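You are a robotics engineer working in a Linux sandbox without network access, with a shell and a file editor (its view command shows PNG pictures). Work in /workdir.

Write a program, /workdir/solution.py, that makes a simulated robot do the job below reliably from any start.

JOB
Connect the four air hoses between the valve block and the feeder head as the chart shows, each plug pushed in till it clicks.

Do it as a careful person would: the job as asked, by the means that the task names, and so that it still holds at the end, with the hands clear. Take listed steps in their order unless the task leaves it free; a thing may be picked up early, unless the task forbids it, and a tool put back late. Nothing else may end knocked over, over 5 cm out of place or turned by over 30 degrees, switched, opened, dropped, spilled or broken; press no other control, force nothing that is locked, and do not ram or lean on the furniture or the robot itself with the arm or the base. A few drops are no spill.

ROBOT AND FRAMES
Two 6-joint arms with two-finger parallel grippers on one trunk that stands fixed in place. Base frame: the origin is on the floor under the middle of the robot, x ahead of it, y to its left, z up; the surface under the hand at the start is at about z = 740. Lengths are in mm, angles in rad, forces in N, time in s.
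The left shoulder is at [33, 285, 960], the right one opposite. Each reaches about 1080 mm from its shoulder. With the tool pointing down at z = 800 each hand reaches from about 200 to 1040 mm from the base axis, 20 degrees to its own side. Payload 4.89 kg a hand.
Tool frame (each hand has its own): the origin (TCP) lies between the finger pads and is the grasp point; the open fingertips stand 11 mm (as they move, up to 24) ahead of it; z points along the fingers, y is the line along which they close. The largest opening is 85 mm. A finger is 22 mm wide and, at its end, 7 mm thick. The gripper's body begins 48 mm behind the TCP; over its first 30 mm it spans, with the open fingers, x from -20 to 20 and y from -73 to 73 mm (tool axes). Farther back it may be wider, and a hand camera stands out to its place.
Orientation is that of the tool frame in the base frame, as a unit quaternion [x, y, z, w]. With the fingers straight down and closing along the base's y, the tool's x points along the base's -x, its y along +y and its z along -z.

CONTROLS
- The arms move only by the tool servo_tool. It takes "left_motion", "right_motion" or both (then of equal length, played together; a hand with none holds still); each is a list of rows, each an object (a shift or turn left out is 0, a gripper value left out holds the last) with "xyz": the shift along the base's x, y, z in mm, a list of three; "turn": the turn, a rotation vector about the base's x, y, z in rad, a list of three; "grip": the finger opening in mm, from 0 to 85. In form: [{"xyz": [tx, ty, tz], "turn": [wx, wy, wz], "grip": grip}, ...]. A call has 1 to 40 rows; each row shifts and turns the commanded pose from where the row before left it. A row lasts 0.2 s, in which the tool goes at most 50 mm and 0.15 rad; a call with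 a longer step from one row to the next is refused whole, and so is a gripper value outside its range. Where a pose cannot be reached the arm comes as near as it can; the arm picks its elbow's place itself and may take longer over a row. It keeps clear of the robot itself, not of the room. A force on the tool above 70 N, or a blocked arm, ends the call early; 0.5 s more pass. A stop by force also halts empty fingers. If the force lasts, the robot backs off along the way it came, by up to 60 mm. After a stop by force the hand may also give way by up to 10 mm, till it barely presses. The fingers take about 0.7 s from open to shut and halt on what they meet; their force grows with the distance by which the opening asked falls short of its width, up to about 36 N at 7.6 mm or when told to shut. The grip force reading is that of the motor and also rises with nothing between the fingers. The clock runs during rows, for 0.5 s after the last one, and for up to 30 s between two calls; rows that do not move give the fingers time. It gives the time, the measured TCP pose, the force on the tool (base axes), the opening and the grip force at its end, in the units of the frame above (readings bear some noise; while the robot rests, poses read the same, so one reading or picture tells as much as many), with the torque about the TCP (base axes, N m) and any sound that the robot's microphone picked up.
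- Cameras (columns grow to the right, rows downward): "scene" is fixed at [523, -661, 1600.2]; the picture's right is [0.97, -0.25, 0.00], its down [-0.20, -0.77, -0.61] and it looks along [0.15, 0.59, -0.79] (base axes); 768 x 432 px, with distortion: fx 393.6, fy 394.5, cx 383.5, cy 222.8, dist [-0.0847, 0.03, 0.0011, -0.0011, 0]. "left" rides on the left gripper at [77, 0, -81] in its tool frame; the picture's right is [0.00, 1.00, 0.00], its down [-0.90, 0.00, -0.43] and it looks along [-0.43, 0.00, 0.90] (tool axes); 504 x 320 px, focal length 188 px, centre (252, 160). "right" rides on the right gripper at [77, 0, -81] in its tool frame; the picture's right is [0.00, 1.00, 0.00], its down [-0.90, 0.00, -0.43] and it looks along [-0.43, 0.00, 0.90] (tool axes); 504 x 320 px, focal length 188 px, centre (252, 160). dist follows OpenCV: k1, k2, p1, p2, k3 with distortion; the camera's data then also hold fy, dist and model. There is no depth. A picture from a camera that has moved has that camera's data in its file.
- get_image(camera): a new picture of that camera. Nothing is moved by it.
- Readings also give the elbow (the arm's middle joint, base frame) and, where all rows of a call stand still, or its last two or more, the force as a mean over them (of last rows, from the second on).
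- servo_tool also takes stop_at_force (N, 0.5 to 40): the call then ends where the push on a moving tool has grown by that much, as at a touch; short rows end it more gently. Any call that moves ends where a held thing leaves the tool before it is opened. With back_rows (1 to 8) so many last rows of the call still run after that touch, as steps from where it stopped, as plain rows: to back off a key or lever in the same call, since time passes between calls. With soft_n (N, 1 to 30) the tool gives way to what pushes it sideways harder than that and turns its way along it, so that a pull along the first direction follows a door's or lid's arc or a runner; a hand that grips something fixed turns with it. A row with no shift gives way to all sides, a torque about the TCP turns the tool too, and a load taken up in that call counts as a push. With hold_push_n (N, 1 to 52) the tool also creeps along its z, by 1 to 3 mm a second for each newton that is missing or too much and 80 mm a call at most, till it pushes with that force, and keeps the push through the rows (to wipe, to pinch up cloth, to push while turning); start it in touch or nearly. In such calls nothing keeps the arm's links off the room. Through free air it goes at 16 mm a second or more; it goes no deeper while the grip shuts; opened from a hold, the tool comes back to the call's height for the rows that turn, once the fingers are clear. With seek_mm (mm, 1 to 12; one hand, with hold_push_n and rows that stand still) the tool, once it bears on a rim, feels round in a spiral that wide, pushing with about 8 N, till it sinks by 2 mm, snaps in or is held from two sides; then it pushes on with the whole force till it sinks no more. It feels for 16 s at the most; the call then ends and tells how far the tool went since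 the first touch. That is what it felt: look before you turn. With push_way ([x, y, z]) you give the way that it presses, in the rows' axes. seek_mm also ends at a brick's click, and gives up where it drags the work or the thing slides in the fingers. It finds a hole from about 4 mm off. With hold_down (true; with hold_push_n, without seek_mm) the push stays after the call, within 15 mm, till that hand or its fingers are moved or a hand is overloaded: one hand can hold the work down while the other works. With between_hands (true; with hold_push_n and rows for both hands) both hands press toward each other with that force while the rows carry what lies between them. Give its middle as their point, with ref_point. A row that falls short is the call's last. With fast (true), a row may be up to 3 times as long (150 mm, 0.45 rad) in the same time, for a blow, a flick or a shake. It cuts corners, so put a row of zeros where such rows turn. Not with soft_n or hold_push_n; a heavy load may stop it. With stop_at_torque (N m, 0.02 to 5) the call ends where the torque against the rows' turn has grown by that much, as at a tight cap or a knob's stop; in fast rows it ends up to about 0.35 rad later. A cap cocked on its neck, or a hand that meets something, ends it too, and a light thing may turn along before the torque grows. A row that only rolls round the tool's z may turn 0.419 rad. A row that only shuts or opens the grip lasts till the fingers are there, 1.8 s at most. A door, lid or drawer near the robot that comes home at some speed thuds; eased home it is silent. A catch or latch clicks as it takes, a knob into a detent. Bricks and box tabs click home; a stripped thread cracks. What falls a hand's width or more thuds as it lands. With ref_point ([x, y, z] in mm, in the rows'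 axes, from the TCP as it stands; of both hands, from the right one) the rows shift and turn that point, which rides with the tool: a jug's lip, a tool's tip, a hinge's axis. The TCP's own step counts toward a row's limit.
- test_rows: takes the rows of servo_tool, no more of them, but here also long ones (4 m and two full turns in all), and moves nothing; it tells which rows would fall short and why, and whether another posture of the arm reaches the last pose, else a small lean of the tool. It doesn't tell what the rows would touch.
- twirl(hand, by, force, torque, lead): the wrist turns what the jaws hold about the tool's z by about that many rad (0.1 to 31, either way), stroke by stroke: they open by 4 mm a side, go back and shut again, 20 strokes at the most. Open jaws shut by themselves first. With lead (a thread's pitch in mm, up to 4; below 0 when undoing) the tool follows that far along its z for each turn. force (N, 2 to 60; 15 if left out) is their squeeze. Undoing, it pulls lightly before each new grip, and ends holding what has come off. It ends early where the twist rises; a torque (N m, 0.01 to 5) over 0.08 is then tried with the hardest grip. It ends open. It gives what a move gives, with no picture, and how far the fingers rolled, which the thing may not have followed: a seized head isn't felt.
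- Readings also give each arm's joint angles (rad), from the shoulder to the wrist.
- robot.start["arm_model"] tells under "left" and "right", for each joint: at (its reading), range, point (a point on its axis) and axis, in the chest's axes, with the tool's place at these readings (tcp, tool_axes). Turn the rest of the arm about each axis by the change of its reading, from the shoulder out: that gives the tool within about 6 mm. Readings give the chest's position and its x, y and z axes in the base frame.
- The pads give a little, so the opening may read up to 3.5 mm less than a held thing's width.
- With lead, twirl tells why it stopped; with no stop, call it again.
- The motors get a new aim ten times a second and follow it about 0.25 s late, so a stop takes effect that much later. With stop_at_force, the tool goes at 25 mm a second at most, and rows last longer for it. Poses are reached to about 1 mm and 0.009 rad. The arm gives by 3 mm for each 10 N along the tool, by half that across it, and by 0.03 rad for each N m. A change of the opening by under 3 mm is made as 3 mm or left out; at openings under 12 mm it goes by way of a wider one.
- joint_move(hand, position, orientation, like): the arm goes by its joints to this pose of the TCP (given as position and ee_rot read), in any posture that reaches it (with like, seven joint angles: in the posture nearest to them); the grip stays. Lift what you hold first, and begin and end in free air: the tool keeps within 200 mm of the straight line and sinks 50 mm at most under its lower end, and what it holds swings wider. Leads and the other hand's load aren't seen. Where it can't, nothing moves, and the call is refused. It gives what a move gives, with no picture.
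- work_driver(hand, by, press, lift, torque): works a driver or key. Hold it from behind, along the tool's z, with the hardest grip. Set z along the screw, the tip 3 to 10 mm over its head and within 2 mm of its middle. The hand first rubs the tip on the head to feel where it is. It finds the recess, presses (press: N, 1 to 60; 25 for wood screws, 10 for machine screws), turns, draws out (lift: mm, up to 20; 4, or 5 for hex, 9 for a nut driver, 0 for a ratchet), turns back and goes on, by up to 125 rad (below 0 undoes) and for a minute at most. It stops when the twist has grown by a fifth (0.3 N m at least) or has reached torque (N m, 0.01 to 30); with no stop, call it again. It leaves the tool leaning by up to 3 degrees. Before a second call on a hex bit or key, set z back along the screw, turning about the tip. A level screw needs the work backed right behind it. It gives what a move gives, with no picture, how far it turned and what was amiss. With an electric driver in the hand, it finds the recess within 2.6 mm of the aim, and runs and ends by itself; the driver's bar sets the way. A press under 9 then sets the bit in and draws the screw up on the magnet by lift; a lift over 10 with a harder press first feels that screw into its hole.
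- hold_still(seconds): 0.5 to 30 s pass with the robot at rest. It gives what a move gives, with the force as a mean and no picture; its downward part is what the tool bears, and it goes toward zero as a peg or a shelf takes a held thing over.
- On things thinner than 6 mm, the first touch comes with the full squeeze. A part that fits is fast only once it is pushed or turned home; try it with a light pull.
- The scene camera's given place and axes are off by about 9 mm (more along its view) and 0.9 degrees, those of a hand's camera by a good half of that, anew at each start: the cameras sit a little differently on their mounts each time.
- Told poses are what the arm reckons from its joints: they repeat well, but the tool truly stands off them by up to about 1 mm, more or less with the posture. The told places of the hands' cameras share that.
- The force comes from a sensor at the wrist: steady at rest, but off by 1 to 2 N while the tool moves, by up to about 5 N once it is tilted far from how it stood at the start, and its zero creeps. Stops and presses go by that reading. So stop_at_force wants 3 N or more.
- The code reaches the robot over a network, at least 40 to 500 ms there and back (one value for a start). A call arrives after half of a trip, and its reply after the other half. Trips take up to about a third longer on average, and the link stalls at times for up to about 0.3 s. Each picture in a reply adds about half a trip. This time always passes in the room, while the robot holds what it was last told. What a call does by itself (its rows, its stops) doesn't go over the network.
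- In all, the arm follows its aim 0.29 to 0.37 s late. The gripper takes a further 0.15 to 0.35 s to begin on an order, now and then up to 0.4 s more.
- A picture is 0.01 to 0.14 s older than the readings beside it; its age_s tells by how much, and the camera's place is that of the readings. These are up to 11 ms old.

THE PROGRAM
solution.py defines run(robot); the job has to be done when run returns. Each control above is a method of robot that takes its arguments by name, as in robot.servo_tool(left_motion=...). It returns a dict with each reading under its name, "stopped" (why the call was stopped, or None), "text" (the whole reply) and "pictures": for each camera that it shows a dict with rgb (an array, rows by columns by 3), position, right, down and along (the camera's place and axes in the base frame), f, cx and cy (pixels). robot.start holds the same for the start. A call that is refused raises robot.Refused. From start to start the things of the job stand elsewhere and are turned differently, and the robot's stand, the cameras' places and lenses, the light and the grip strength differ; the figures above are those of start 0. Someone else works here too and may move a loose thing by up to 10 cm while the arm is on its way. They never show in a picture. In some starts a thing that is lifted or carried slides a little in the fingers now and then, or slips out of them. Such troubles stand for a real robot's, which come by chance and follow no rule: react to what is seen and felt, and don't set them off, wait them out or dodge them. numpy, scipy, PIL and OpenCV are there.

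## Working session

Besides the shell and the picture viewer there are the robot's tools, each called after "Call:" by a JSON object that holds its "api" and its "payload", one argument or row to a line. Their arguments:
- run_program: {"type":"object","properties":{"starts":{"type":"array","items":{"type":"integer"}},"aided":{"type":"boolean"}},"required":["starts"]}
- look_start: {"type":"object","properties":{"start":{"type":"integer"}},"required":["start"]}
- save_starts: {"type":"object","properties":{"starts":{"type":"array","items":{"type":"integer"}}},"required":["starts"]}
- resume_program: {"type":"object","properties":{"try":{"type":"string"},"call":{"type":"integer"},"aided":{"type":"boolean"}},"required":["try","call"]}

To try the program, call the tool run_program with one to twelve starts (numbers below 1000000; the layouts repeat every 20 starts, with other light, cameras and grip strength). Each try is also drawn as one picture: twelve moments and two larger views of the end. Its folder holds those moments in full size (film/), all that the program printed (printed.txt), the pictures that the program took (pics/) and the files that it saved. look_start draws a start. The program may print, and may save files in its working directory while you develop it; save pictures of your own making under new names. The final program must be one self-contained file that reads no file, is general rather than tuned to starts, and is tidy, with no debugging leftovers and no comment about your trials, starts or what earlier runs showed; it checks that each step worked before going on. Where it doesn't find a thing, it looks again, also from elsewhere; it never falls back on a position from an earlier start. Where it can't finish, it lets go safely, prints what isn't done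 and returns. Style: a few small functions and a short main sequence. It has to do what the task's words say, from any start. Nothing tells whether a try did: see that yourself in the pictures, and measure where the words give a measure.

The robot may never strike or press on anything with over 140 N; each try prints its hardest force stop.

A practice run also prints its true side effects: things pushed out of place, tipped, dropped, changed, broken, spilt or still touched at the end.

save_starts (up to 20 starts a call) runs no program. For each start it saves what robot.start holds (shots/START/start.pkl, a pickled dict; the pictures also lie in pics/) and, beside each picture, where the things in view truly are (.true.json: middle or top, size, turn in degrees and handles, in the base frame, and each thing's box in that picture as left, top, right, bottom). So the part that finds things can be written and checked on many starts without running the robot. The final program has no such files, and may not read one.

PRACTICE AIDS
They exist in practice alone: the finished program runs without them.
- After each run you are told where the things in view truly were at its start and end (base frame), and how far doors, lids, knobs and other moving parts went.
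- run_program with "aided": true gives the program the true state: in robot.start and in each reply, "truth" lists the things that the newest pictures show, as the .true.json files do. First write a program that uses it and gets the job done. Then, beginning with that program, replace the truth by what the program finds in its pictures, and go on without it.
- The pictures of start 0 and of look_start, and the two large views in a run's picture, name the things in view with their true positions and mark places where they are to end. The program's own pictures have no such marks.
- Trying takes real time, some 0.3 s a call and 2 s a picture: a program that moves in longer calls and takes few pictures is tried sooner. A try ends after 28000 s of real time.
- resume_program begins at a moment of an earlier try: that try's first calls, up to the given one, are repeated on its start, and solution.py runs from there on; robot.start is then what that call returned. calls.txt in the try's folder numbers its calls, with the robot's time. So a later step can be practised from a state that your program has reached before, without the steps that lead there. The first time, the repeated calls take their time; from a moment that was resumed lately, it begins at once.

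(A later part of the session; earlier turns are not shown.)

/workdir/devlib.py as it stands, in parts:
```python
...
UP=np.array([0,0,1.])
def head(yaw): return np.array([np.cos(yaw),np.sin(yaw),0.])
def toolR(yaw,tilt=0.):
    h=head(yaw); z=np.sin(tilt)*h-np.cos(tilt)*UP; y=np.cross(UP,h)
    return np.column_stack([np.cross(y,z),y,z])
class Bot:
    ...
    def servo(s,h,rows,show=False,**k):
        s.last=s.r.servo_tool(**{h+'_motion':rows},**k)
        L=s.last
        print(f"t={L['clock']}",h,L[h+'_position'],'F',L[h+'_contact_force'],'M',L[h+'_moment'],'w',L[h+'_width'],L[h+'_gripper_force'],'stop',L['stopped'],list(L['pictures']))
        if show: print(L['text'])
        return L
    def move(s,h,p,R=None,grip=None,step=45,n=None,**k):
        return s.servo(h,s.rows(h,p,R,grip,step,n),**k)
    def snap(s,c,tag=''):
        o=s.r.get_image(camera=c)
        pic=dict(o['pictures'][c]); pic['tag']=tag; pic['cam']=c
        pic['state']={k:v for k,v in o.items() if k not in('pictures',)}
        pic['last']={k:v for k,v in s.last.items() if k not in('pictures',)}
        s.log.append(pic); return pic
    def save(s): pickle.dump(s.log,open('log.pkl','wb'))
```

Call:
{"api": "run_program", "payload": {
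  "starts": [0],
  "aided": true
}}

```text
start 0: the program ran to its end; ended at 43 s after 39 calls; force stops 0; side effects: none; picture: runs/002_start0/film.png
truly, at the start (base frame, mm): red hose middle [652.0, 181.0, 746.0]; red plug middle [689.0, 46.0, 747.0], turned 169.0 degrees; red plug middle [590.0, 64.0, 747.0], turned 169.0 degrees; yellow hose middle [580.0, -433.0, 743.0]; yellow plug middle [678.0, -335.0, 747.0], turned -67.0 degrees; yellow plug middle [718.0, -427.0, 747.0], turned -66.0 degrees; blue hose middle [609.0, 238.0, 743.0]; blue plug middle [689.0, 350.0, 747.0], turned -57.0 degrees; blue plug middle [744.0, 266.0, 747.0], turned -57.0 degrees; green hose middle [549.0, -201.0, 743.0]; green plug middle [540.0, -63.0, 747.0], turned -17.0 degrees; green plug middle [635.0, -93.0, 747.0], turned -17.0 degrees; feeder head middle [749.0, -157.0, 805.0], turned -117.0 degrees; valve block middle [773.0, 95.0, 801.0], turned -80.0 degrees
truly, at the end (base frame, mm): red hose middle [652.0, 181.0, 746.0]; red plug middle [689.0, 46.0, 747.0], turned 169.0 degrees; red plug middle [590.0, 64.0, 747.0], turned 169.0 degrees; yellow hose middle [580.0, -433.0, 743.0]; yellow plug middle [678.0, -335.0, 747.0], turned -67.0 degrees; yellow plug middle [718.0, -427.0, 747.0], turned -66.0 degrees; blue hose middle [609.0, 238.0, 743.0]; blue plug middle [689.0, 350.0, 747.0], turned -57.0 degrees; blue plug middle [744.0, 266.0, 747.0], turned -57.0 degrees; green hose middle [549.0, -201.0, 743.0]; green plug middle [540.0, -63.0, 747.0], turned -17.0 degrees; green plug middle [635.0, -93.0, 747.0], turned -17.0 degrees; feeder head middle [749.0, -157.0, 805.0], turned -117.0 degrees; valve block middle [773.0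, 95.0, 801.0], turned -80.0 degrees; hose chart middle [996.0, -91.0, 873.0], turned -79.0 degrees
.1]
left_moment: [0.06, 0.01, -0.01]
left_width: 85.2
left_gripper_force: 0.1
left_joint angles: [0.197, 0.04, 0.0, 1.702, 1.742, 1.571, 0.197]
left_elbow: [75.9, 409.9, 1384.9]
right_position: [450.0, -450.0, 1099.8]
right_ee_rot: [0.0, 1.0, 0.002, 0.001]
right_contact_force: [0.0, 0.0, 0.1]
right_moment: [-0.01, -0.01, 0.0]
right_width: 85.2
right_gripper_force: 0.1
right_joint angles: [-0.429, -0.297, 0.0, 1.929, 1.632, 1.567, -0.429]
right_elbow: [-49.9, -362.1, 1367.1]
right joints allow a turn about the tool's z of: [3.491, -2.618]
chest position: [0.1, -0.1, 960.1]
chest axes: [[1.0, -0.0001, 0.0], [0.0001, 1.0, 0.0], [0.0, 0.0, 1.0]]
t=3.4 left [615.4, 67.9, 940.3] F [-1.0, -0.7, 0.6] M [0.04, -0.1, 0.01] w 85.2 0.1 stop None []
t=4.9 left [654.5, 74.0, 849.3] F [-1.1, -0.8, 0.4] M [0.08, -0.13, 0.03] w 85.2 0.0 stop None []
t=6.1 left [668.1, 117.3, 840.1] F [-1.6, -0.8, 0.5] M [0.07, -0.21, 0.02] w 85.2 0.0 stop None []
t=8.4 left [681.2, 38.8, 839.5] F [-1.4, -0.6, 0.0] M [0.05, -0.19, 0.03] w 85.2 0.1 stop None []
t=11.0 left [621.2, 148.5, 860.3] F [-1.4, -0.6, 0.3] M [0.05, -0.18, 0.05] w 85.2 0.0 stop None []
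t=14.3 left [649.4, -7.7, 860.7] F [-0.4, -0.6, 0.6] M [0.03, -0.06, 0.01] w 85.2 0.0 stop None []
t=17.0 left [694.1, 80.3, 960.0] F [-0.2, 0.0, 0.1] M [-0.01, -0.03, 0.0] w 85.2 0.0 stop None []
dict_keys(['stopped', 'text', 'taken', 'truth'])
taken
t=20.3 left [449.8, 449.1, 1098.9] F [-0.3, -0.4, 0.0] M [0.04, -0.04, -0.01] w 85.2 0.2 stop None []
t=23.9 right [606.5, -85.3, 939.7] F [-0.2, 0.5, 0.2] M [-0.05, -0.01, -0.03] w 85.2 0.1 stop None []
t=26.3 right [642.1, -101.7, 850.8] F [0.0, 0.6, 0.2] M [-0.06, 0.01, -0.03] w 85.2 0.1 stop None []
t=27.5 right [678.2, -75.3, 839.7] F [0.5, 0.8, 0.1] M [-0.07, 0.07, -0.06] w 85.2 0.0 stop None []
t=28.7 right [641.0, -147.3, 839.6] F [0.1, 0.6, 0.2] M [-0.04, 0.04, -0.07] w 85.2 0.1 stop None []
t=31.2 right [661.3, -22.3, 859.5] F [-0.2, 0.3, 0.3] M [-0.02, -0.02, -0.02] w 85.2 0.0 stop None []
t=33.7 right [587.7, -165.1, 860.6] F [0.3, 0.4, 0.2] M [-0.05, 0.05, -0.05] w 85.2 0.1 stop None []
t=35.7 right [677.2, -120.8, 959.7] F [0.0, 0.2, 0.0] M [-0.04, 0.02, 0.0] w 85.2 0.0 stop None []
t=39.2 right [636.7, -93.7, 947.3] F [0.5, 0.3, 0.2] M [-0.04, 0.06, -0.01] w 85.2 0.1 stop None []
t=40.7 right [633.9, -92.9, 826.3] F [0.1, 0.0, 0.3] M [-0.01, 0.03, -0.02] w 85.2 0.1 stop None []
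t=42.5 right [635.4, -93.2, 777.7] F [0.2, 0.2, 0.0] M [-0.04, 0.04, 0.0] w 40.0 0.1 stop None []
```

```bash
cd /workdir; ls runs/002_start0 runs/002_start0/*; head -c 2500 runs/002_start0/printed.txt; cat runs/002_start0/calls.txt | head -8; cat > mont.py <<'E'
import sys,pickle,cv2,numpy as np
def mont(ims,cols,path,scale=1):
    ims=[cv2.resize(i,None,fx=scale,fy=scale,interpolation=cv2.INTER_CUBIC) if scale!=1 else i for i in ims]
    H=max(i.shape[0] for i in ims);W=max(i.shape[1] for i in ims)
    rows=(len(ims)+cols-1)//cols
    o=np.zeros((rows*H,cols*W,3),np.uint8)
    for k,i in enumerate(ims): o[k//cols*H:k//cols*H+i.shape[0],k%cols*W:k%cols*W+i.shape[1]]=i
    cv2.imwrite(path,o[:,:,::-1])
if __name__=='__main__':
    L=pickle.load(open(sys.argv[1]+'/log.pkl','rb'))
    idx=eval(sys.argv[2]); ims=[]
    for k in idx:
        i=np.array(L[k]['rgb']).copy(); cv2.putText(i,f"{k} {L[k]['tag']}",(3,12),0,0.4,(255,0,0),1); ims.append(i)
    mont(ims,int(sys.argv[3]),'v/m.png',float(sys.argv[4]) if len(sys.argv)>4 else 1)
E
python3 mont.py runs/002_start0 "[1,2,4,9,10,12]" 2 1.5
```

```text
runs/002_start0/calls.txt
runs/002_start0/film.png
runs/002_start0/log.pkl
runs/002_start0/printed.txt
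runs/002_start0/solution.py

runs/002_start0:
calls.txt
film
film.png
log.pkl
pics
printed.txt
solution.py

runs/002_start0/film:
00_0s.png
01_6s.png
02_14s.png
03_14s.png
04_17s.png
05_24s.png
06_31s.png
07_36s.png
08_43s.png
09_43s.png
10_43s.png
11_43s.png

runs/002_start0/pics:
000_left.json
000_left.png
000_right.json
000_right.png
000_scene.json
000_scene.png
003_left.json
003_left.png
005_left.json
005_left.png
008_left.json
008_left.png
010_left.json
010_left.png
012_left.json
012_left.png
015_left.json
015_left.png
017_left.json
017_left.png
018_scene.json
018_scene.png
022_right.json
022_right.png
024_right.json
024_right.png
026_right.json
026_right.png
028_right.json
028_right.png
031_right.json
031_right.png
033_right.json
033_right.png
035_right.json
035_right.png
036_scene.json
036_scene.png
038_right.json
038_right.png
040_right.json
040_right.png
043_right.json
043_right.png
044_scene.json
044_scene.png
[{'name': 'red hose', 'centre': [652.0, 181.0, 746.0], 'corners': [[595.0, 87.0, 747.0], [693.0, 68.0, 747.0], [698.0, 236.0, 750.0], [615.0, 251.0, 742.0]], 'top_z': 751.0}, {'name': 'red plug', 'centre': [689.0, 46.0, 747.0], 'size': [15.0, 15.0, 49.0], 'yaw': 169.0, 'tilt': 90, 'foot_top_z': [740.0, 755.0]}, {'name': 'red plug', 'centre': [590.0, 64.0, 747.0], 'size': [15.0, 15.0, 49.0], 'yaw': 169.0, 'tilt': 90, 'foot_top_z': [740.0, 755.0]}, {'name': 'yellow hose', 'centre': [580.0, -433.0, 743.0], 'corners': [[500.0, -432.0, 743.0], [526.0, -492.0, 743.0], [697.0, -436.0, 747.0], [658.0, -344.0, 747.0]], 'top_z': 747.0}, {'name': 'yellow plug', 'centre': [678.0, -335.0, 747.0], 'size': [15.0, 15.0, 49.0], 'yaw': -67.0, 'tilt': 90, 'foot_top_z': [740.0, 755.0]}, {'name': 'yellow plug', 'centre': [718.0, -427.0, 747.0], 'size': [15.0, 15.0, 49.0], 'yaw':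 -66.0, 'tilt': 90, 'foot_top_z': [740.0, 755.0]}, {'name': 'blue hose', 'centre': [609.0, 238.0, 743.0], 'corners': [[531.0, 231.0, 743.0], [565.0, 170.0, 743.0], [725.0, 254.0, 747.0], [671.0, 338.0, 747.0]], 'top_z': 747.0}, {'name': 'blue plug', 'centre': [689.0, 350.0, 747.0], 'size': [15.0, 15.0, 49.0], 'yaw': -57.0, 'tilt': 90, 'foot_top_z': [740.0, 755.0]}, {'name': 'blue plug', 'centre': [744.0, 266.0, 747.0], 'size': [15.0, 15.0, 49.0], 'yaw': -57.0, 'tilt': 90, 'foot_top_z': [740.0, 755.0]}, {'name': 'green hose', 'centre': [549.0, -201.0, 743.0], 'corners': [[496.0, -261.0, 743.0], [564.0, -277.0, 742.0], [629.0, -114.0, 747.0], [533.0, -84.0, 747.0]], 'top_z': 747.0}, {'name': 'green plug', 'centre': [540.0, -63.0, 747.0], 'size': [15.0, 15.0, 49.0], 'yaw': -17.0, 'tilt': 90, 'foot_top_z': [740.0, 755.0]}, {'name': 'green plug', 'centre': [635.0, -93.0, 747.0], 'size': [15.0, 15.0, 49.0], 'yaw': -17.0, 'tilt': 90, 'foot_top_z': [740.0, 755.0]}, {'name': 'feeder head', 'centre': [749.0, -157.0, 805.0], 'size': [200.0, 80.0, 130.0], 'yaw': -117.0, 'tilt': 0, 'foot_top_z': [740.0, 870.0]}, {'name': 'valve block', 'centre': [773.0, 95.0, 801.0], 'size': [200.0, 80.0, 123.0], 'yaw': -80.0, 'tilt': 0, 'foot_top_z': [740.0, 863.0]}]
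t=1.7 right [450.0, -450.0, 1099.8] F [0.0, 0.0, 0.1] M [-0.01, -0.01, 0.0] w 85.2 0.1 stop None []
clock: 1.7
left_position: [527.0, 189.3, 1075.8]
left_ee_rot: [0.001, 1.0, 0.0, -0.001]
left_contact_force: [0.1, -0.4, -0.1]
left_moment: [0.06, 0.01, -0.01]
left_width: 85.2
left_gripper_force: 0.1
left_joint angles: [0.197, 0.04, 0.0, 1.702, 1.742, 1.571, 0.197]
left_1 1.7 s servo_tool
2 3.4 s servo_tool
3 3.5 s get_image
4 4.9 s servo_tool
5 4.9 s get_image
6 6.1 s servo_tool
7 6.2 s get_image
8 8.4 s servo_tool
```

View /workdir/v/m.png

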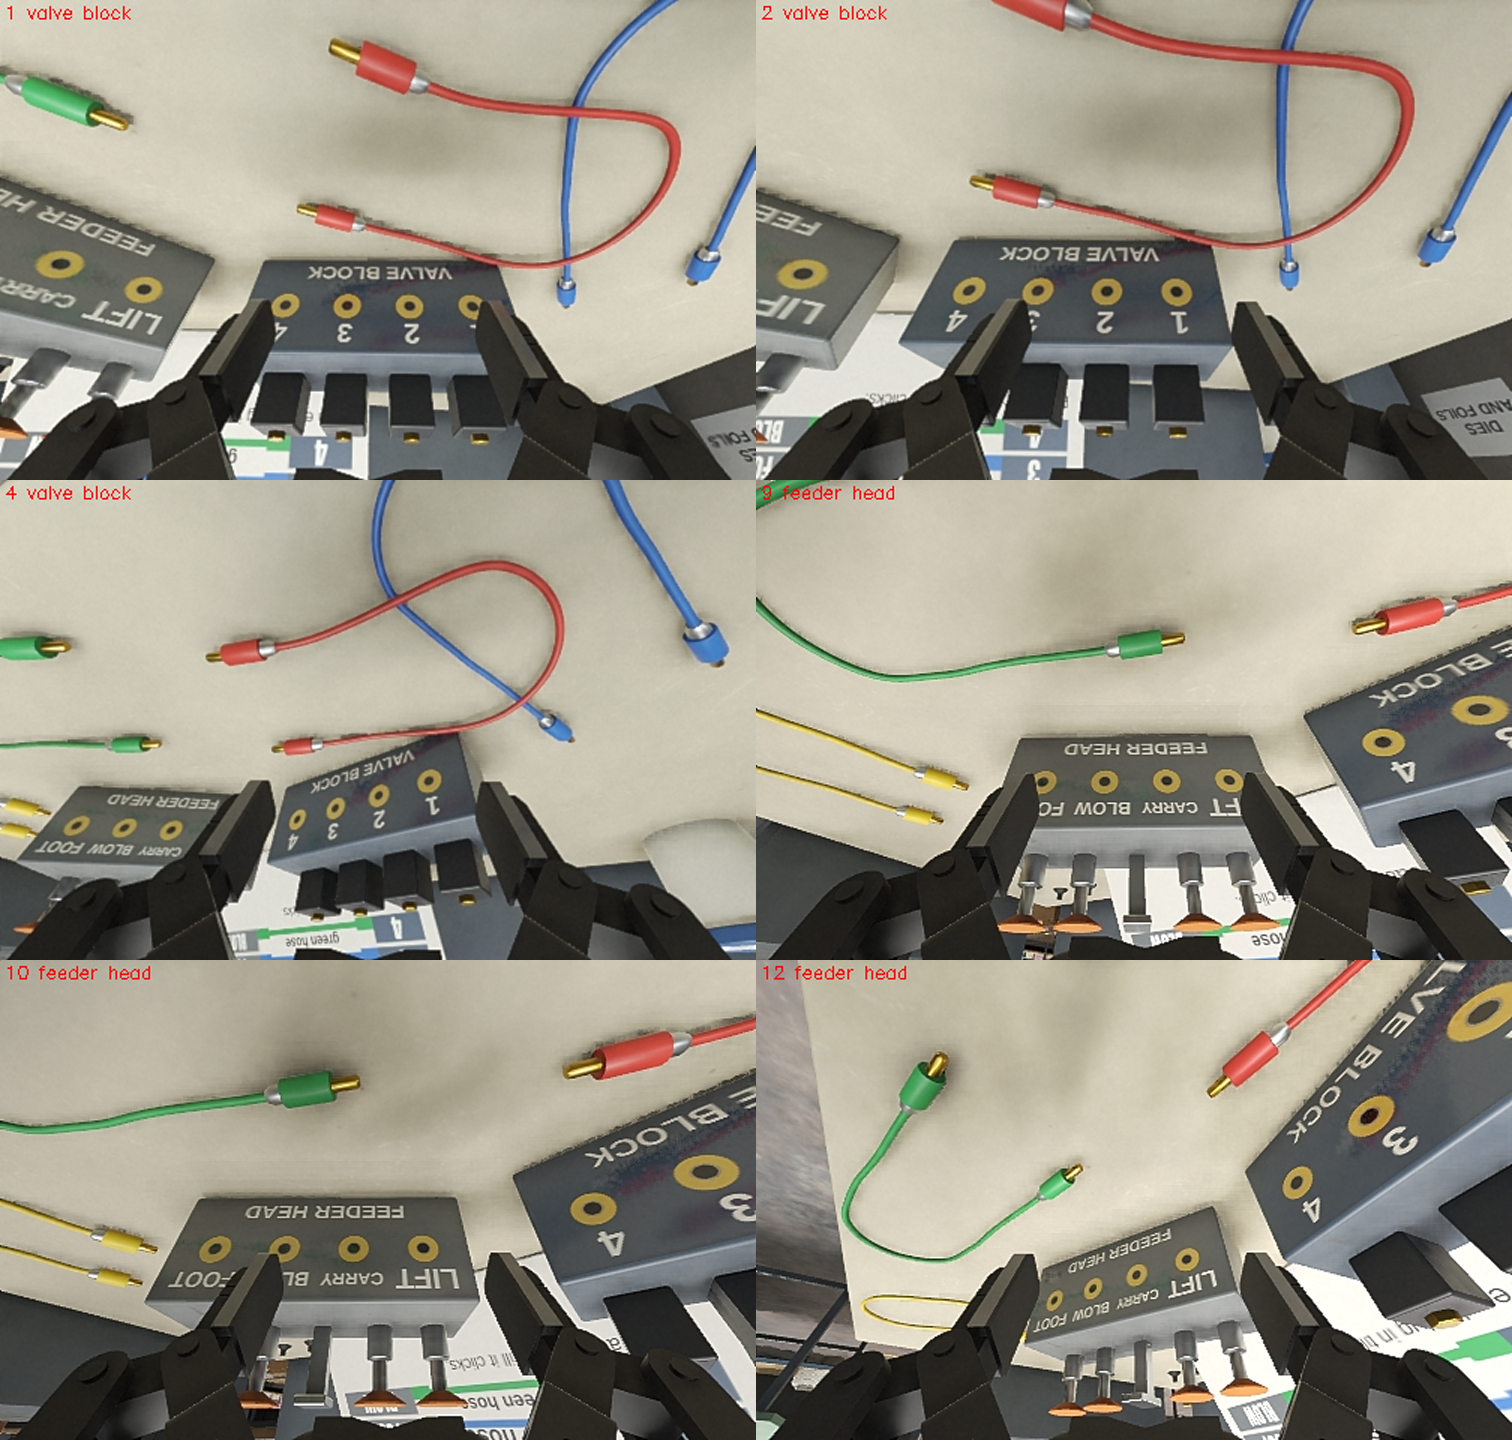

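```bash
cd /workdir; python3 mont.py runs/002_start0 "[16,17,18,19]" 2 1.3
```

```text
(no output)
```

View /workdir/v/m.png

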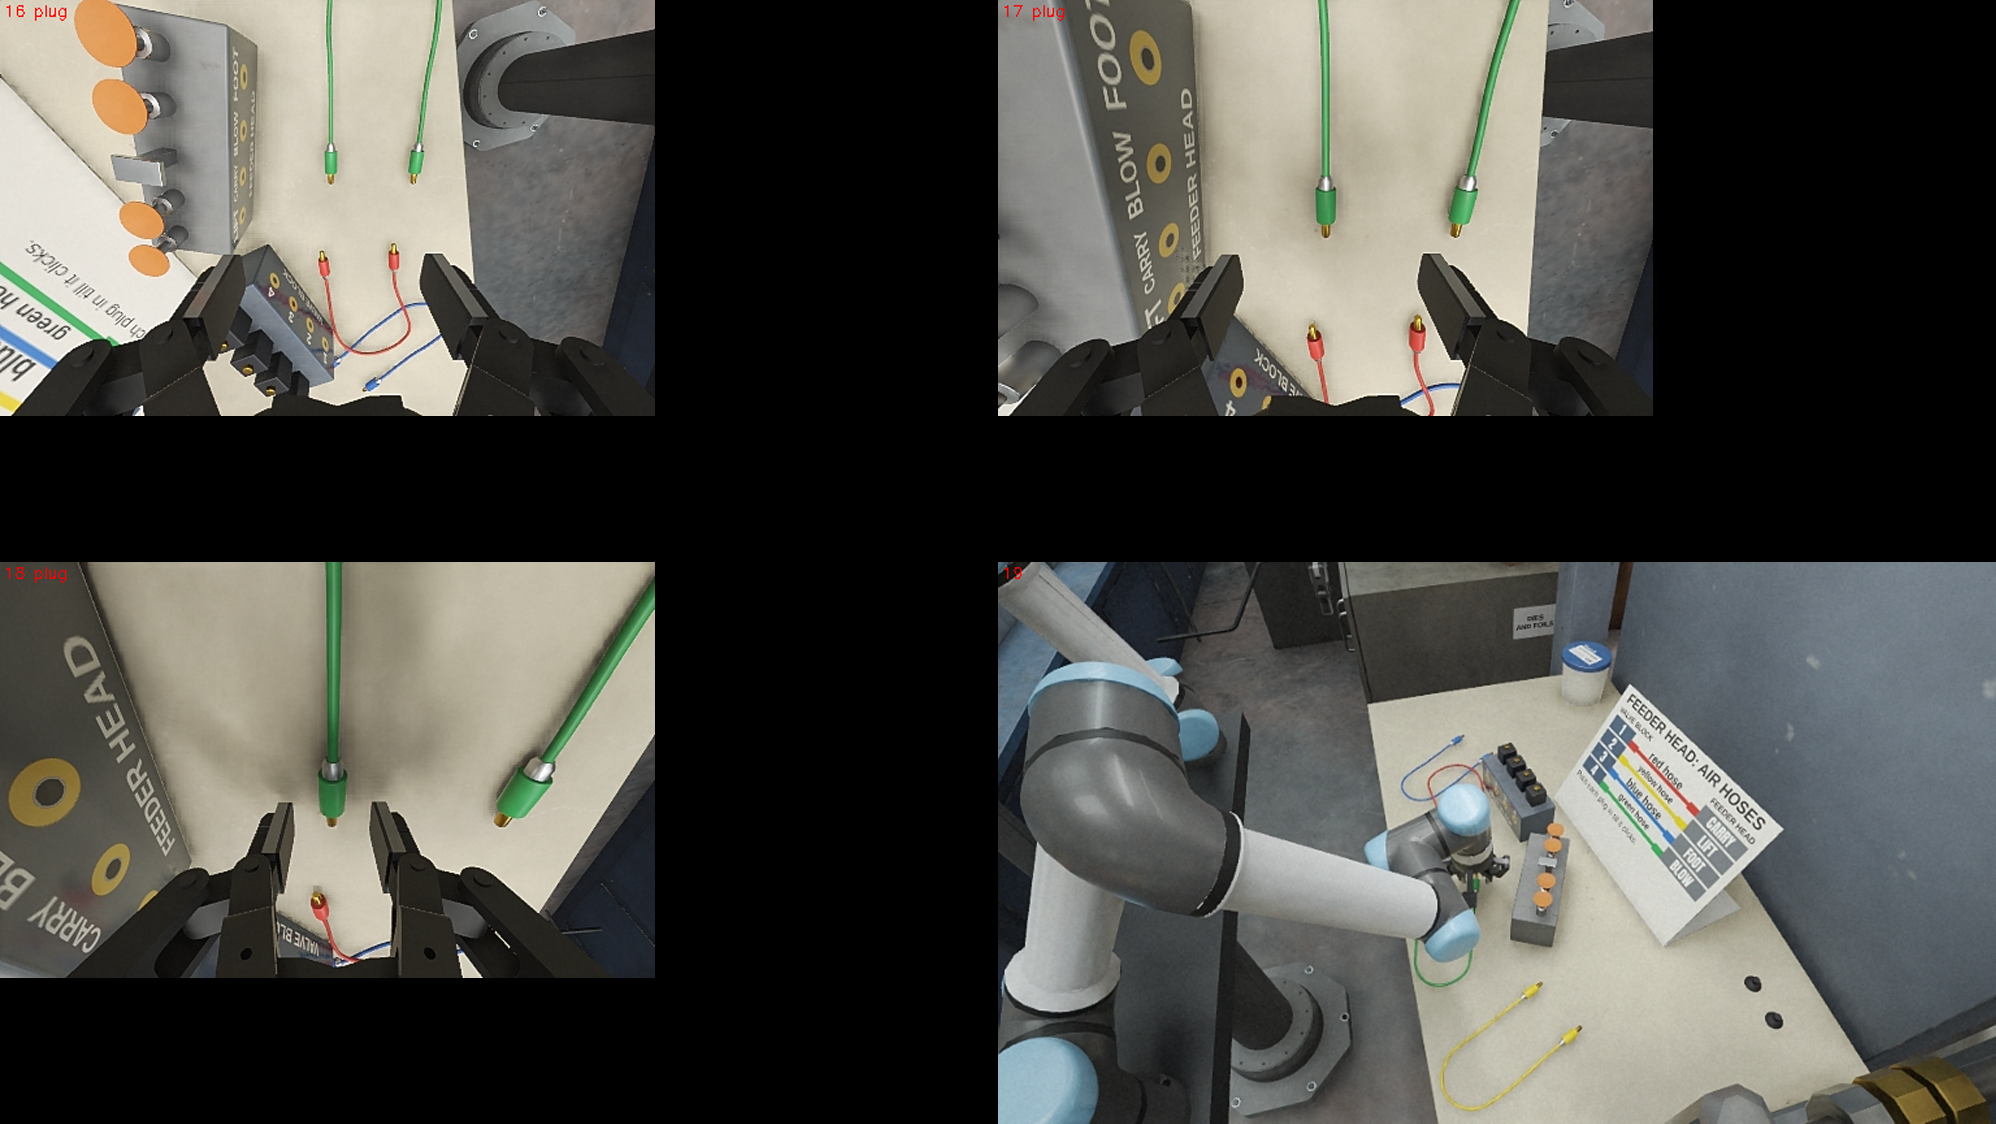

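```bash
cd /workdir; cat > ba1.py <<'E'
import pickle,cv2,numpy as np
from scipy.optimize import least_squares
from scipy.spatial.transform import Rotation as Rot
from devlib import head,UP
L=pickle.load(open('runs/002_start0/log.pkl','rb'))
def rings(rgb):
    im=cv2.resize(rgb,None,fx=3,fy=3,interpolation=cv2.INTER_CUBIC).astype(float)
    r,g,b=im[...,0],im[...,1],im[...,2]
    y=(np.minimum(r,g*1.15)-b)/(r+20)
    m=((y>0.3)&(g>0.6*r)).astype(np.uint8)
    cs,hi=cv2.findContours(m,cv2.RETR_CCOMP,cv2.CHAIN_APPROX_NONE)
    out=[]
    for c,h in zip(cs,hi[0]):
        if h[3]<0 and h[2]>=0 and len(c)>30:
            e=cv2.fitEllipse(c); A=np.pi*e[1][0]*e[1][1]/4
            if abs(cv2.contourArea(c)/A-1)<0.02: out.append(((c[:,0]+.5)/3-.5,(np.array(e[0])+.5)/3-.5))
    return out
def cam(p,x):
    R=np.column_stack([p['right'],p['down'],p['along']])
    return p['position']+R@x[:3],R@Rot.from_rotvec(x[3:6]).as_matrix(),p['f']*(1+x[6])
def proj(p,x,P):
    c,R,f=cam(p,x); q=(P-c)@R
    return q[...,:2]/q[...,2:]*f+[p['cx'],p['cy']]
def hit(p,x,uv,P,n):
    c,R,f=cam(p,x); d=np.c_[(uv-[p['cx'],p['cy']])/f,np.ones(len(uv))]@R.T
    return c+d*(((P-c)@n)/(d@n))[:,None]
B=[(773,95,-80),(749,-157,-117)]
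def ports(b,pitch,z):
    h=head(b[2]); l=np.cross(UP,h)
    return np.array([[b[0],b[1],z]+l*pitch*k for k in (1.5,.5,-.5,-1.5)])
b0=[]
for x,y,a in B:
    a=np.radians(a+90); h=head(a); b0.append([x-40*h[0],y-40*h[1],a])
for camn in('left','right'):
    obs=[]
    for p in L:
        if p['cam']!=camn: continue
        for c,e in rings(np.array(p['rgb'])):
            d=[(np.linalg.norm(proj(p,np.zeros(7),P)-e),i,j) for i in range(2) for j,P in enumerate(ports(b0[i],40,788))]
            dd,i,j=min(d)
            if dd<22: obs.append((p,c[::len(c)//16],i,j))
    print(camn,len(obs))
    def res(x):
        o=[]
        for p,c,i,j in obs:
            b=x[7+5*i:12+5*i]; P=ports(b[:3],b[3],b[4])[j]; n=head(b[2])
            Q=hit(p,x[:7],c,P,n); Q2=P+(Q-P)/np.linalg.norm(Q-P,axis=1)[:,None]*x[17]
            o.append(np.linalg.norm(proj(p,x[:7],Q2)-c,axis=1)*np.sign(np.linalg.norm(Q-P,axis=1)-x[17]))
        return np.concatenate(o)
    x0=np.r_[np.zeros(7),b0[0],40,788,b0[1],40,788,9]
    s=least_squares(res,x0,loss='soft_l1',f_scale=0.5,x_scale='jac')
    np.set_printoptions(precision=4,suppress=True)
    print(s.x[:7],s.x[7:12],s.x[12:17],s.x[17],np.std(s.fun),np.median(abs(s.fun)))
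    print(np.sqrt(np.diag(np.linalg.inv(s.jac.T@s.jac)))*0.3)
print(b0)
E
python3 ba1.py
```

```text
left 33
[ 3.2312 -3.506  -2.0208 -0.0005 -0.0127 -0.006   0.0025] [732.8133  88.0307   0.1789  46.1475 786.625 ] [ 712.3014 -138.9205   -0.4608   45.996   787.058 ] 10.368364344041348 0.22640024573054077 0.13927710678429117
[0.2801 0.8124 0.611  0.0006 0.0008 0.0006 0.0015 0.1098 0.1559 0.0013
 0.0488 0.9722 0.1794 0.223  0.0015 0.0562 0.9717 0.0176]
right 41
[-1.811   0.4734 -0.1136 -0.0003  0.0019  0.0033  0.0048] [733.0462  87.0535   0.181   45.9761 785.4391] [ 713.0874 -139.712    -0.4624   45.939   785.6534] 10.411920908962545 0.31418469477640526 0.18510726247904985
[0.1365 0.1888 0.1569 0.0004 0.0005 0.0005 0.0008 0.136  0.1172 0.0015
 0.0599 0.2436 0.0526 0.0583 0.0008 0.0377 0.2278 0.0149]
[[np.float64(733.6076898795117), np.float64(88.05407289332278), np.float64(0.17453292519943295)], [np.float64(713.3597390324653), np.float64(-138.84038001041813), np.float64(-0.47123889803846897)]]
```

```bash
cd /workdir; cat > m1.py <<'E'
exec(open('ba1.py').read().split("B=[(773")[0])
x=np.array([-1.811,0.4734,-0.1136,-0.0003,0.0019,0.0033,0.0048])
from mont import mont
ims=[]
for k,c,yaw in [(16,(635,-93),73),(17,(635,-93),73),(12,(689,46),259),(10,(635,-93),73),(10,(689,46),259),(9,(635,-93),73)]:
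    p=L[k]; h=head(np.radians(yaw)); l=np.cross(UP,h)
    u,v=np.meshgrid(np.arange(-40,40,.1),np.arange(-15,15,.1))
    P=np.array([*c,747.5])+u[...,None]*h+v[...,None]*l
    q=proj(p,x,P).astype(np.float32)
    im=cv2.remap(np.array(p['rgb']),q[...,0],q[...,1],cv2.INTER_CUBIC)
    for t in range(0,800,50): cv2.line(im,(t,0),(t,20 if t%100 else 40),(0,0,255))
    ims.append(im)
mont(ims,2,'v/m.png')
E
python3 m1.py
```

```text
(no output)
```

View /workdir/v/m.png

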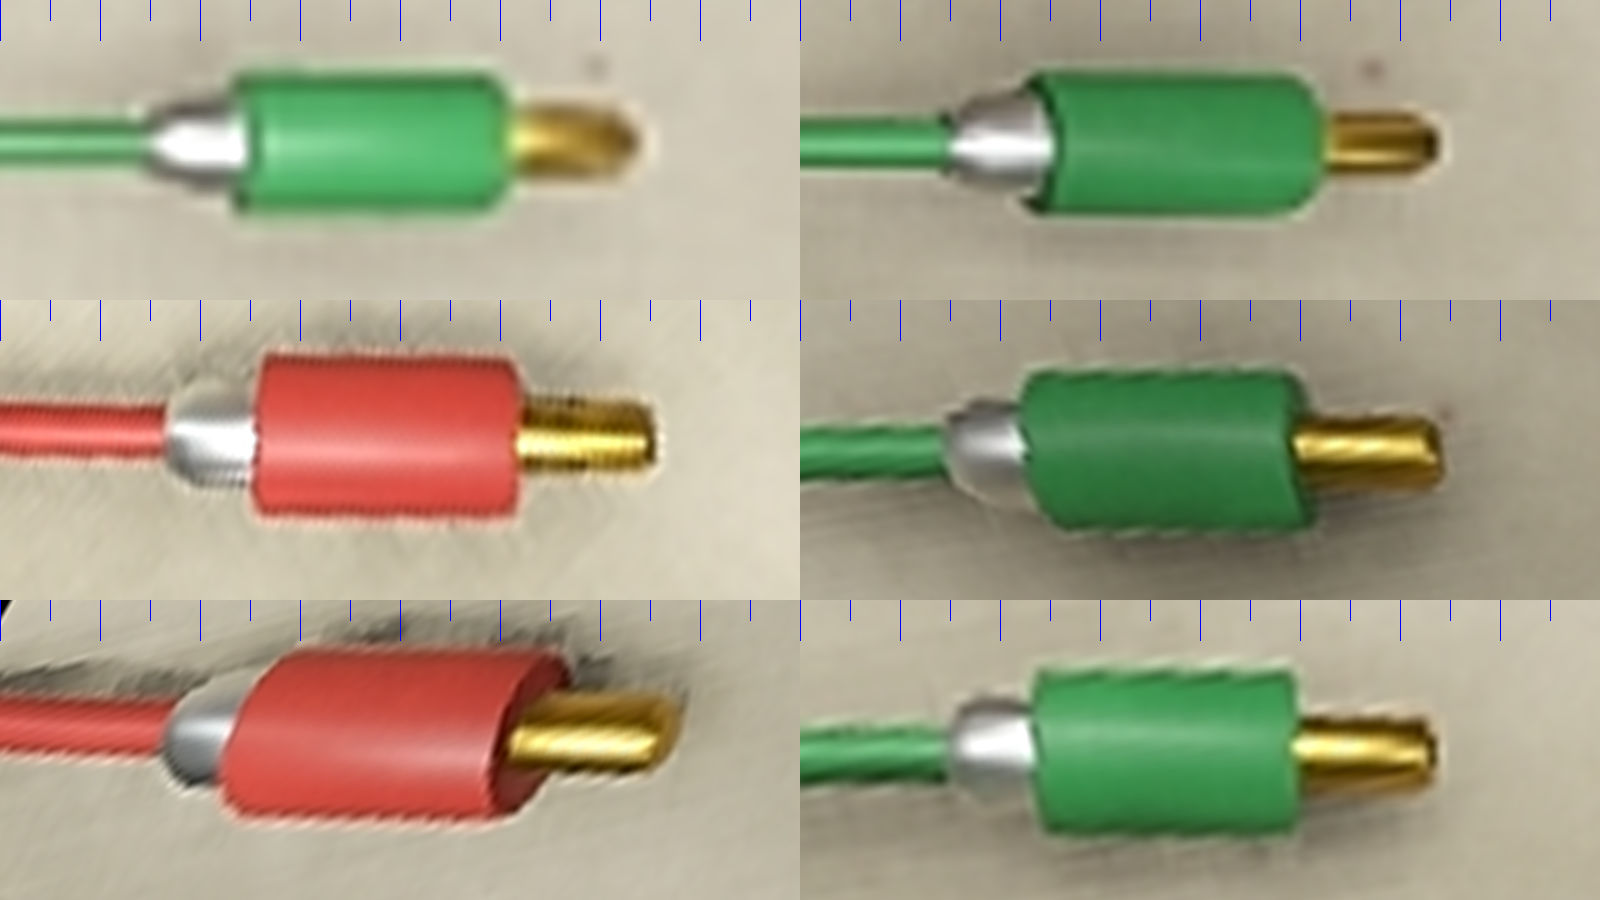

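```bash
cd /workdir; cat > exp2.py <<'E'
def run(robot):
    b=Bot(robot); H='right'
    try:
        t=np.radians(15)
        yaw=np.radians(73); h=head(yaw); c=np.array([635,-93,747.5])-2.5*h
        R=toolR(yaw,t)
        b.move(H,c-30*R[:,2],R,grip=26)
        b.servo(H,[{'xyz':(R[:,2]*2).tolist()}]*10,stop_at_force=4,show=True)
        b.snap(H,'touch')
        b.move(H,c-19.5*R[:,2],R)
        b.servo(H,[{'grip':0}],show=True)
        b.snap(H,'grip')
        b.move(H,c-19.5*R[:,2]+60*UP,R)
        b.snap(H,'lift')
        yw=0.181; n=head(yw); l=np.cross(UP,n)
        P=np.array([733.05,87.05,785.5])-69*l
        R=toolR(yw,t)
        b.move(H,P-70*n-19.5*R[:,2]+15*UP,R,step=20)
        b.snap(H,'pre'); b.snap('scene')
        b.move(H,P-33*n-19.5*R[:,2],R,step=20)
        b.snap(H,'pre2')
        for i in range(12):
            o=b.servo(H,[{'xyz':(n*2).tolist()},{},{}])
            print([x for x in o['text'].split('\n') if not x.startswith(('left','right','chest','clock'))],[k for k in o if not k.startswith(('left','right','chest','clock'))])
            if i in(3,6,9,11): b.snap(H,'in%d'%i)
            if np.dot(o[H+'_contact_force'],n)<-45: break
        b.snap('scene')
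        b.servo(H,[{'grip':26}])
        b.snap(H,'open')
        b.servo(H,[{'xyz':(-R[:,2]*20).tolist()}]*3)
        b.snap(H,'up'); b.snap('scene')
    finally:
        b.save()
E
cat devlib.py exp2.py > solution.py; tail -5 runs/002_start0/calls.txt
```

```text
35 40.7 s servo_tool
36 40.8 s get_image
37 42.5 s servo_tool
38 42.6 s get_image
39 42.7 s get_image
```

Call:
{"api": "resume_program", "payload": {
  "try": "runs/002_start0",
  "call": 37,
  "aided": true
}}

```text
start 0: the program ran to its end; ended at 74 s after 35 calls; force stops 0; side effects: none; picture: runs/003_start0/film.png
truly, at the start (base frame, mm): red hose middle [652.0, 181.0, 746.0]; red plug middle [689.0, 46.0, 747.0], turned 169.0 degrees; red plug middle [590.0, 64.0, 747.0], turned 169.0 degrees; yellow hose middle [580.0, -433.0, 743.0]; yellow plug middle [678.0, -335.0, 747.0], turned -67.0 degrees; yellow plug middle [718.0, -427.0, 747.0], turned -66.0 degrees; blue hose middle [609.0, 238.0, 743.0]; blue plug middle [689.0, 350.0, 747.0], turned -57.0 degrees; blue plug middle [744.0, 266.0, 747.0], turned -57.0 degrees; green hose middle [549.0, -201.0, 743.0]; green plug middle [540.0, -63.0, 747.0], turned -17.0 degrees; green plug middle [635.0, -93.0, 747.0], turned -17.0 degrees; feeder head middle [749.0, -157.0, 805.0], turned -117.0 degrees; valve block middle [773.0, 95.0, 801.0], turned -80.0 degrees
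truly, at the end (base frame, mm): red hose middle [652.0, 181.0, 746.0]; red plug middle [689.0, 46.0, 747.0], turned 169.0 degrees; red plug middle [590.0, 64.0, 747.0], turned 169.0 degrees; yellow hose middle [580.0, -433.0, 743.0]; yellow plug middle [678.0, -335.0, 747.0], turned -67.0 degrees; yellow plug middle [718.0, -427.0, 747.0], turned -66.0 degrees; blue hose middle [609.0, 238.0, 743.0]; blue plug middle [689.0, 350.0, 747.0], turned -57.0 degrees; blue plug middle [744.0, 266.0, 747.0], turned -57.0 degrees; green hose middle [573.0, -63.0, 753.0]; green plug middle [485.0, 54.0, 748.0], turned 3.0 degrees; green plug middle [731.0, 17.0, 787.0], turned -80.0 degrees; valve block middle [773.0, 95.0, 801.0], turned -80.0 degrees; feeder head middle [749.0, -157.0, 805.0], turned -117.0 degrees; hose chart middle [996.0, -91.0, 873.0], turned -79.0 degrees
22, 0.654, 0.0, 1.826, 2.604, 1.347, -1.038]
right_elbow: [310.9, -357.1, 1296.9]
right joints allow a turn about the tool's z of: [4.014, -1.92]
chest position: [0.1, -0.1, 960.1]
chest axes: [[1.0, 0.0, 0.0], [0.0, 1.0, 0.0], [0.0, 0.0, 1.0]]
t=49.9 right [632.9, -100.8, 826.2] F [0.0, 0.5, -0.8] M [-0.04, 0.01, -0.03] w 14.8 35.5 stop None []
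t=52.4 right [671.6, 6.1, 818.6] F [0.1, 0.7, -0.5] M [-0.1, 0.02, -0.02] w 14.8 35.9 stop None []
t=53.7 right [707.6, 12.6, 805.0] F [0.0, 0.8, -0.3] M [-0.1, -0.01, -0.02] w 14.8 36.3 stop None []
t=55.2 right [710.2, 12.8, 804.8] F [-0.3, 0.5, -0.3] M [-0.07, -0.04, -0.01] w 14.8 35.6 stop None []
[] ['stopped', 'text', 'truth', 'pictures']
t=56.5 right [712.2, 13.1, 804.8] F [0.0, 0.8, 0.0] M [-0.13, 0.02, -0.04] w 14.8 35.9 stop None []
[] ['stopped', 'text', 'truth', 'pictures']
t=57.9 right [714.2, 13.5, 804.6] F [-0.5, 0.4, 0.1] M [-0.07, -0.05, -0.03] w 14.8 35.4 stop None []
[] ['stopped', 'text', 'truth', 'pictures']
t=59.2 right [715.6, 13.9, 805.2] F [-2.3, 0.5, 0.9] M [-0.04, -0.02, -0.01] w 14.8 36.0 stop None []
[] ['stopped', 'text', 'truth', 'pictures']
t=60.7 right [716.3, 14.1, 805.8] F [-5.6, -0.5, 2.2] M [-0.09, 0.02, -0.05] w 14.8 36.2 stop None []
[] ['stopped', 'text', 'truth', 'pictures']
t=62.0 right [716.6, 14.1, 806.1] F [-10.8, -1.7, 3.6] M [-0.09, 0.06, -0.04] w 14.8 35.9 stop None []
[] ['stopped', 'text', 'truth', 'pictures']
t=63.3 right [720.0, 14.4, 805.3] F [-7.6, -1.5, 1.8] M [-0.08, 0.16, -0.04] w 14.8 35.5 stop None []
[] ['stopped', 'text', 'truth', 'pictures']
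t=64.8 right [721.5, 15.0, 805.4] F [-8.3, -2.7, 1.5] M [-0.15, 0.2, -0.08] w 14.8 35.8 stop None []
[] ['stopped', 'text', 'truth', 'pictures']
t=66.1 right [722.4, 14.9, 805.6] F [-11.8, -2.7, 2.0] M [-0.19, 0.21, -0.08] w 14.8 35.8 stop None []
[] ['stopped', 'text', 'truth', 'pictures']
t=67.4 right [723.2, 15.2, 805.7] F [-15.9, -5.2, 2.3] M [-0.2, 0.26, -0.11] w 14.8 35.8 stop None []
[] ['stopped', 'text', 'truth', 'pictures']
t=68.9 right [723.6, 15.3, 805.8] F [-21.1, -6.3, 4.7] M [-0.22, 0.36, -0.11] w 14.8 35.7 stop None []
[] ['stopped', 'text', 'truth', 'pictures']
t=70.2 right [724.6, 15.3, 805.9] F [-25.2, -7.9, 5.4] M [-0.24, 0.39, -0.12] w 14.8 36.1 stop None []
[] ['stopped', 'text', 'truth', 'pictures']
t=72.2 right [724.6, 15.6, 804.9] F [0.0, 0.5, 0.1] M [-0.07, 0.02, -0.03] w 25.6 0.2 stop None []
t=73.6 right [716.9, 14.4, 862.8] F [0.1, 0.4, 0.4] M [-0.06, 0.03, -0.04] w 25.6 0.0 stop None []
```

```bash
cd /workdir; grep -v -E "^(left|chest|right_(elbow|joint))" runs/003_start0/printed.txt | head -32;  python3 mont.py runs/003_start0 "[1,2,3,5,6,9,11,12,13]" 3 1.2
```

```text
t=44.1 right [631.8, -102.2, 776.7] F [0.2, 0.5, 0.0] M [-0.07, 0.05, 0.0] w 26.0 0.0 stop None []
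t=46.3 right [633.6, -99.5, 765.1] F [0.5, 0.0, 1.0] M [0.0, 0.08, 0.0] w 26.0 0.1 stop stopped in row 8 (right hand): the force on the tool changed by as much as was asked; the commanded pose now lies on the row's line, as far along as the tool got []
clock: 46.3
right_position: [633.6, -99.5, 765.1]
right_ee_rot: [-0.589, 0.797, 0.077, 0.107]
right_contact_force: [0.5, 0.0, 1.0]
right_moment: [0.0, 0.08, 0.0]
right_width: 26.0
right_gripper_force: 0.1
right joints allow a turn about the tool's z of: [4.014, -1.92]
stopped in row 8 (right hand): the force on the tool changed by as much as was asked; the commanded pose now lies on the row's line, as far along as the tool got
t=47.4 right [632.3, -100.0, 766.1] F [0.4, -0.1, -0.3] M [0.01, 0.05, -0.01] w 26.0 0.2 stop None []
t=48.7 right [632.3, -100.3, 766.1] F [0.1, 0.5, 0.1] M [-0.07, 0.03, -0.01] w 14.8 36.1 stop None []
clock: 48.7
right_position: [632.3, -100.3, 766.1]
right_ee_rot: [-0.589, 0.798, 0.077, 0.101]
right_contact_force: [0.1, 0.5, 0.1]
right_mean force: [0.15, 0.14, -0.09]
right_moment: [-0.07, 0.03, -0.01]
right_width: 14.8
right_gripper_force: 36.1
right joints allow a turn about the tool's z of: [4.014, -1.92]
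t=49.9 right [632.9, -100.8, 826.2] F [0.0, 0.5, -0.8] M [-0.04, 0.01, -0.03] w 14.8 35.5 stop None []
t=52.4 right [671.6, 6.1, 818.6] F [0.1, 0.7, -0.5] M [-0.1, 0.02, -0.02] w 14.8 35.9 stop None []
t=53.7 right [707.6, 12.6, 805.0] F [0.0, 0.8, -0.3] M [-0.1, -0.01, -0.02] w 14.8 36.3 stop None []
t=55.2 right [710.2, 12.8, 804.8] F [-0.3, 0.5, -0.3] M [-0.07, -0.04, -0.01] w 14.8 35.6 stop None []
[] ['stopped', 'text', 'truth', 'pictures']
t=56.5 right [712.2, 13.1, 804.8] F [0.0, 0.8, 0.0] M [-0.13, 0.02, -0.04] w 14.8 35.9 stop None []
[] ['stopped', 'text', 'truth', 'pictures']
t=57.9 right [714.2, 13.5, 804.6] F [-0.5, 0.4, 0.1] M [-0.07, -0.05, -0.03] w 14.8 35.4 stop None []
[] ['stopped', 'text', 'truth', 'pictures']
t=59.2 right [715.6, 13.9, 805.2] F [-2.3, 0.5, 0.9] M [-0.04, -0.02, -0.01] w 14.8 36.0 stop None []
```

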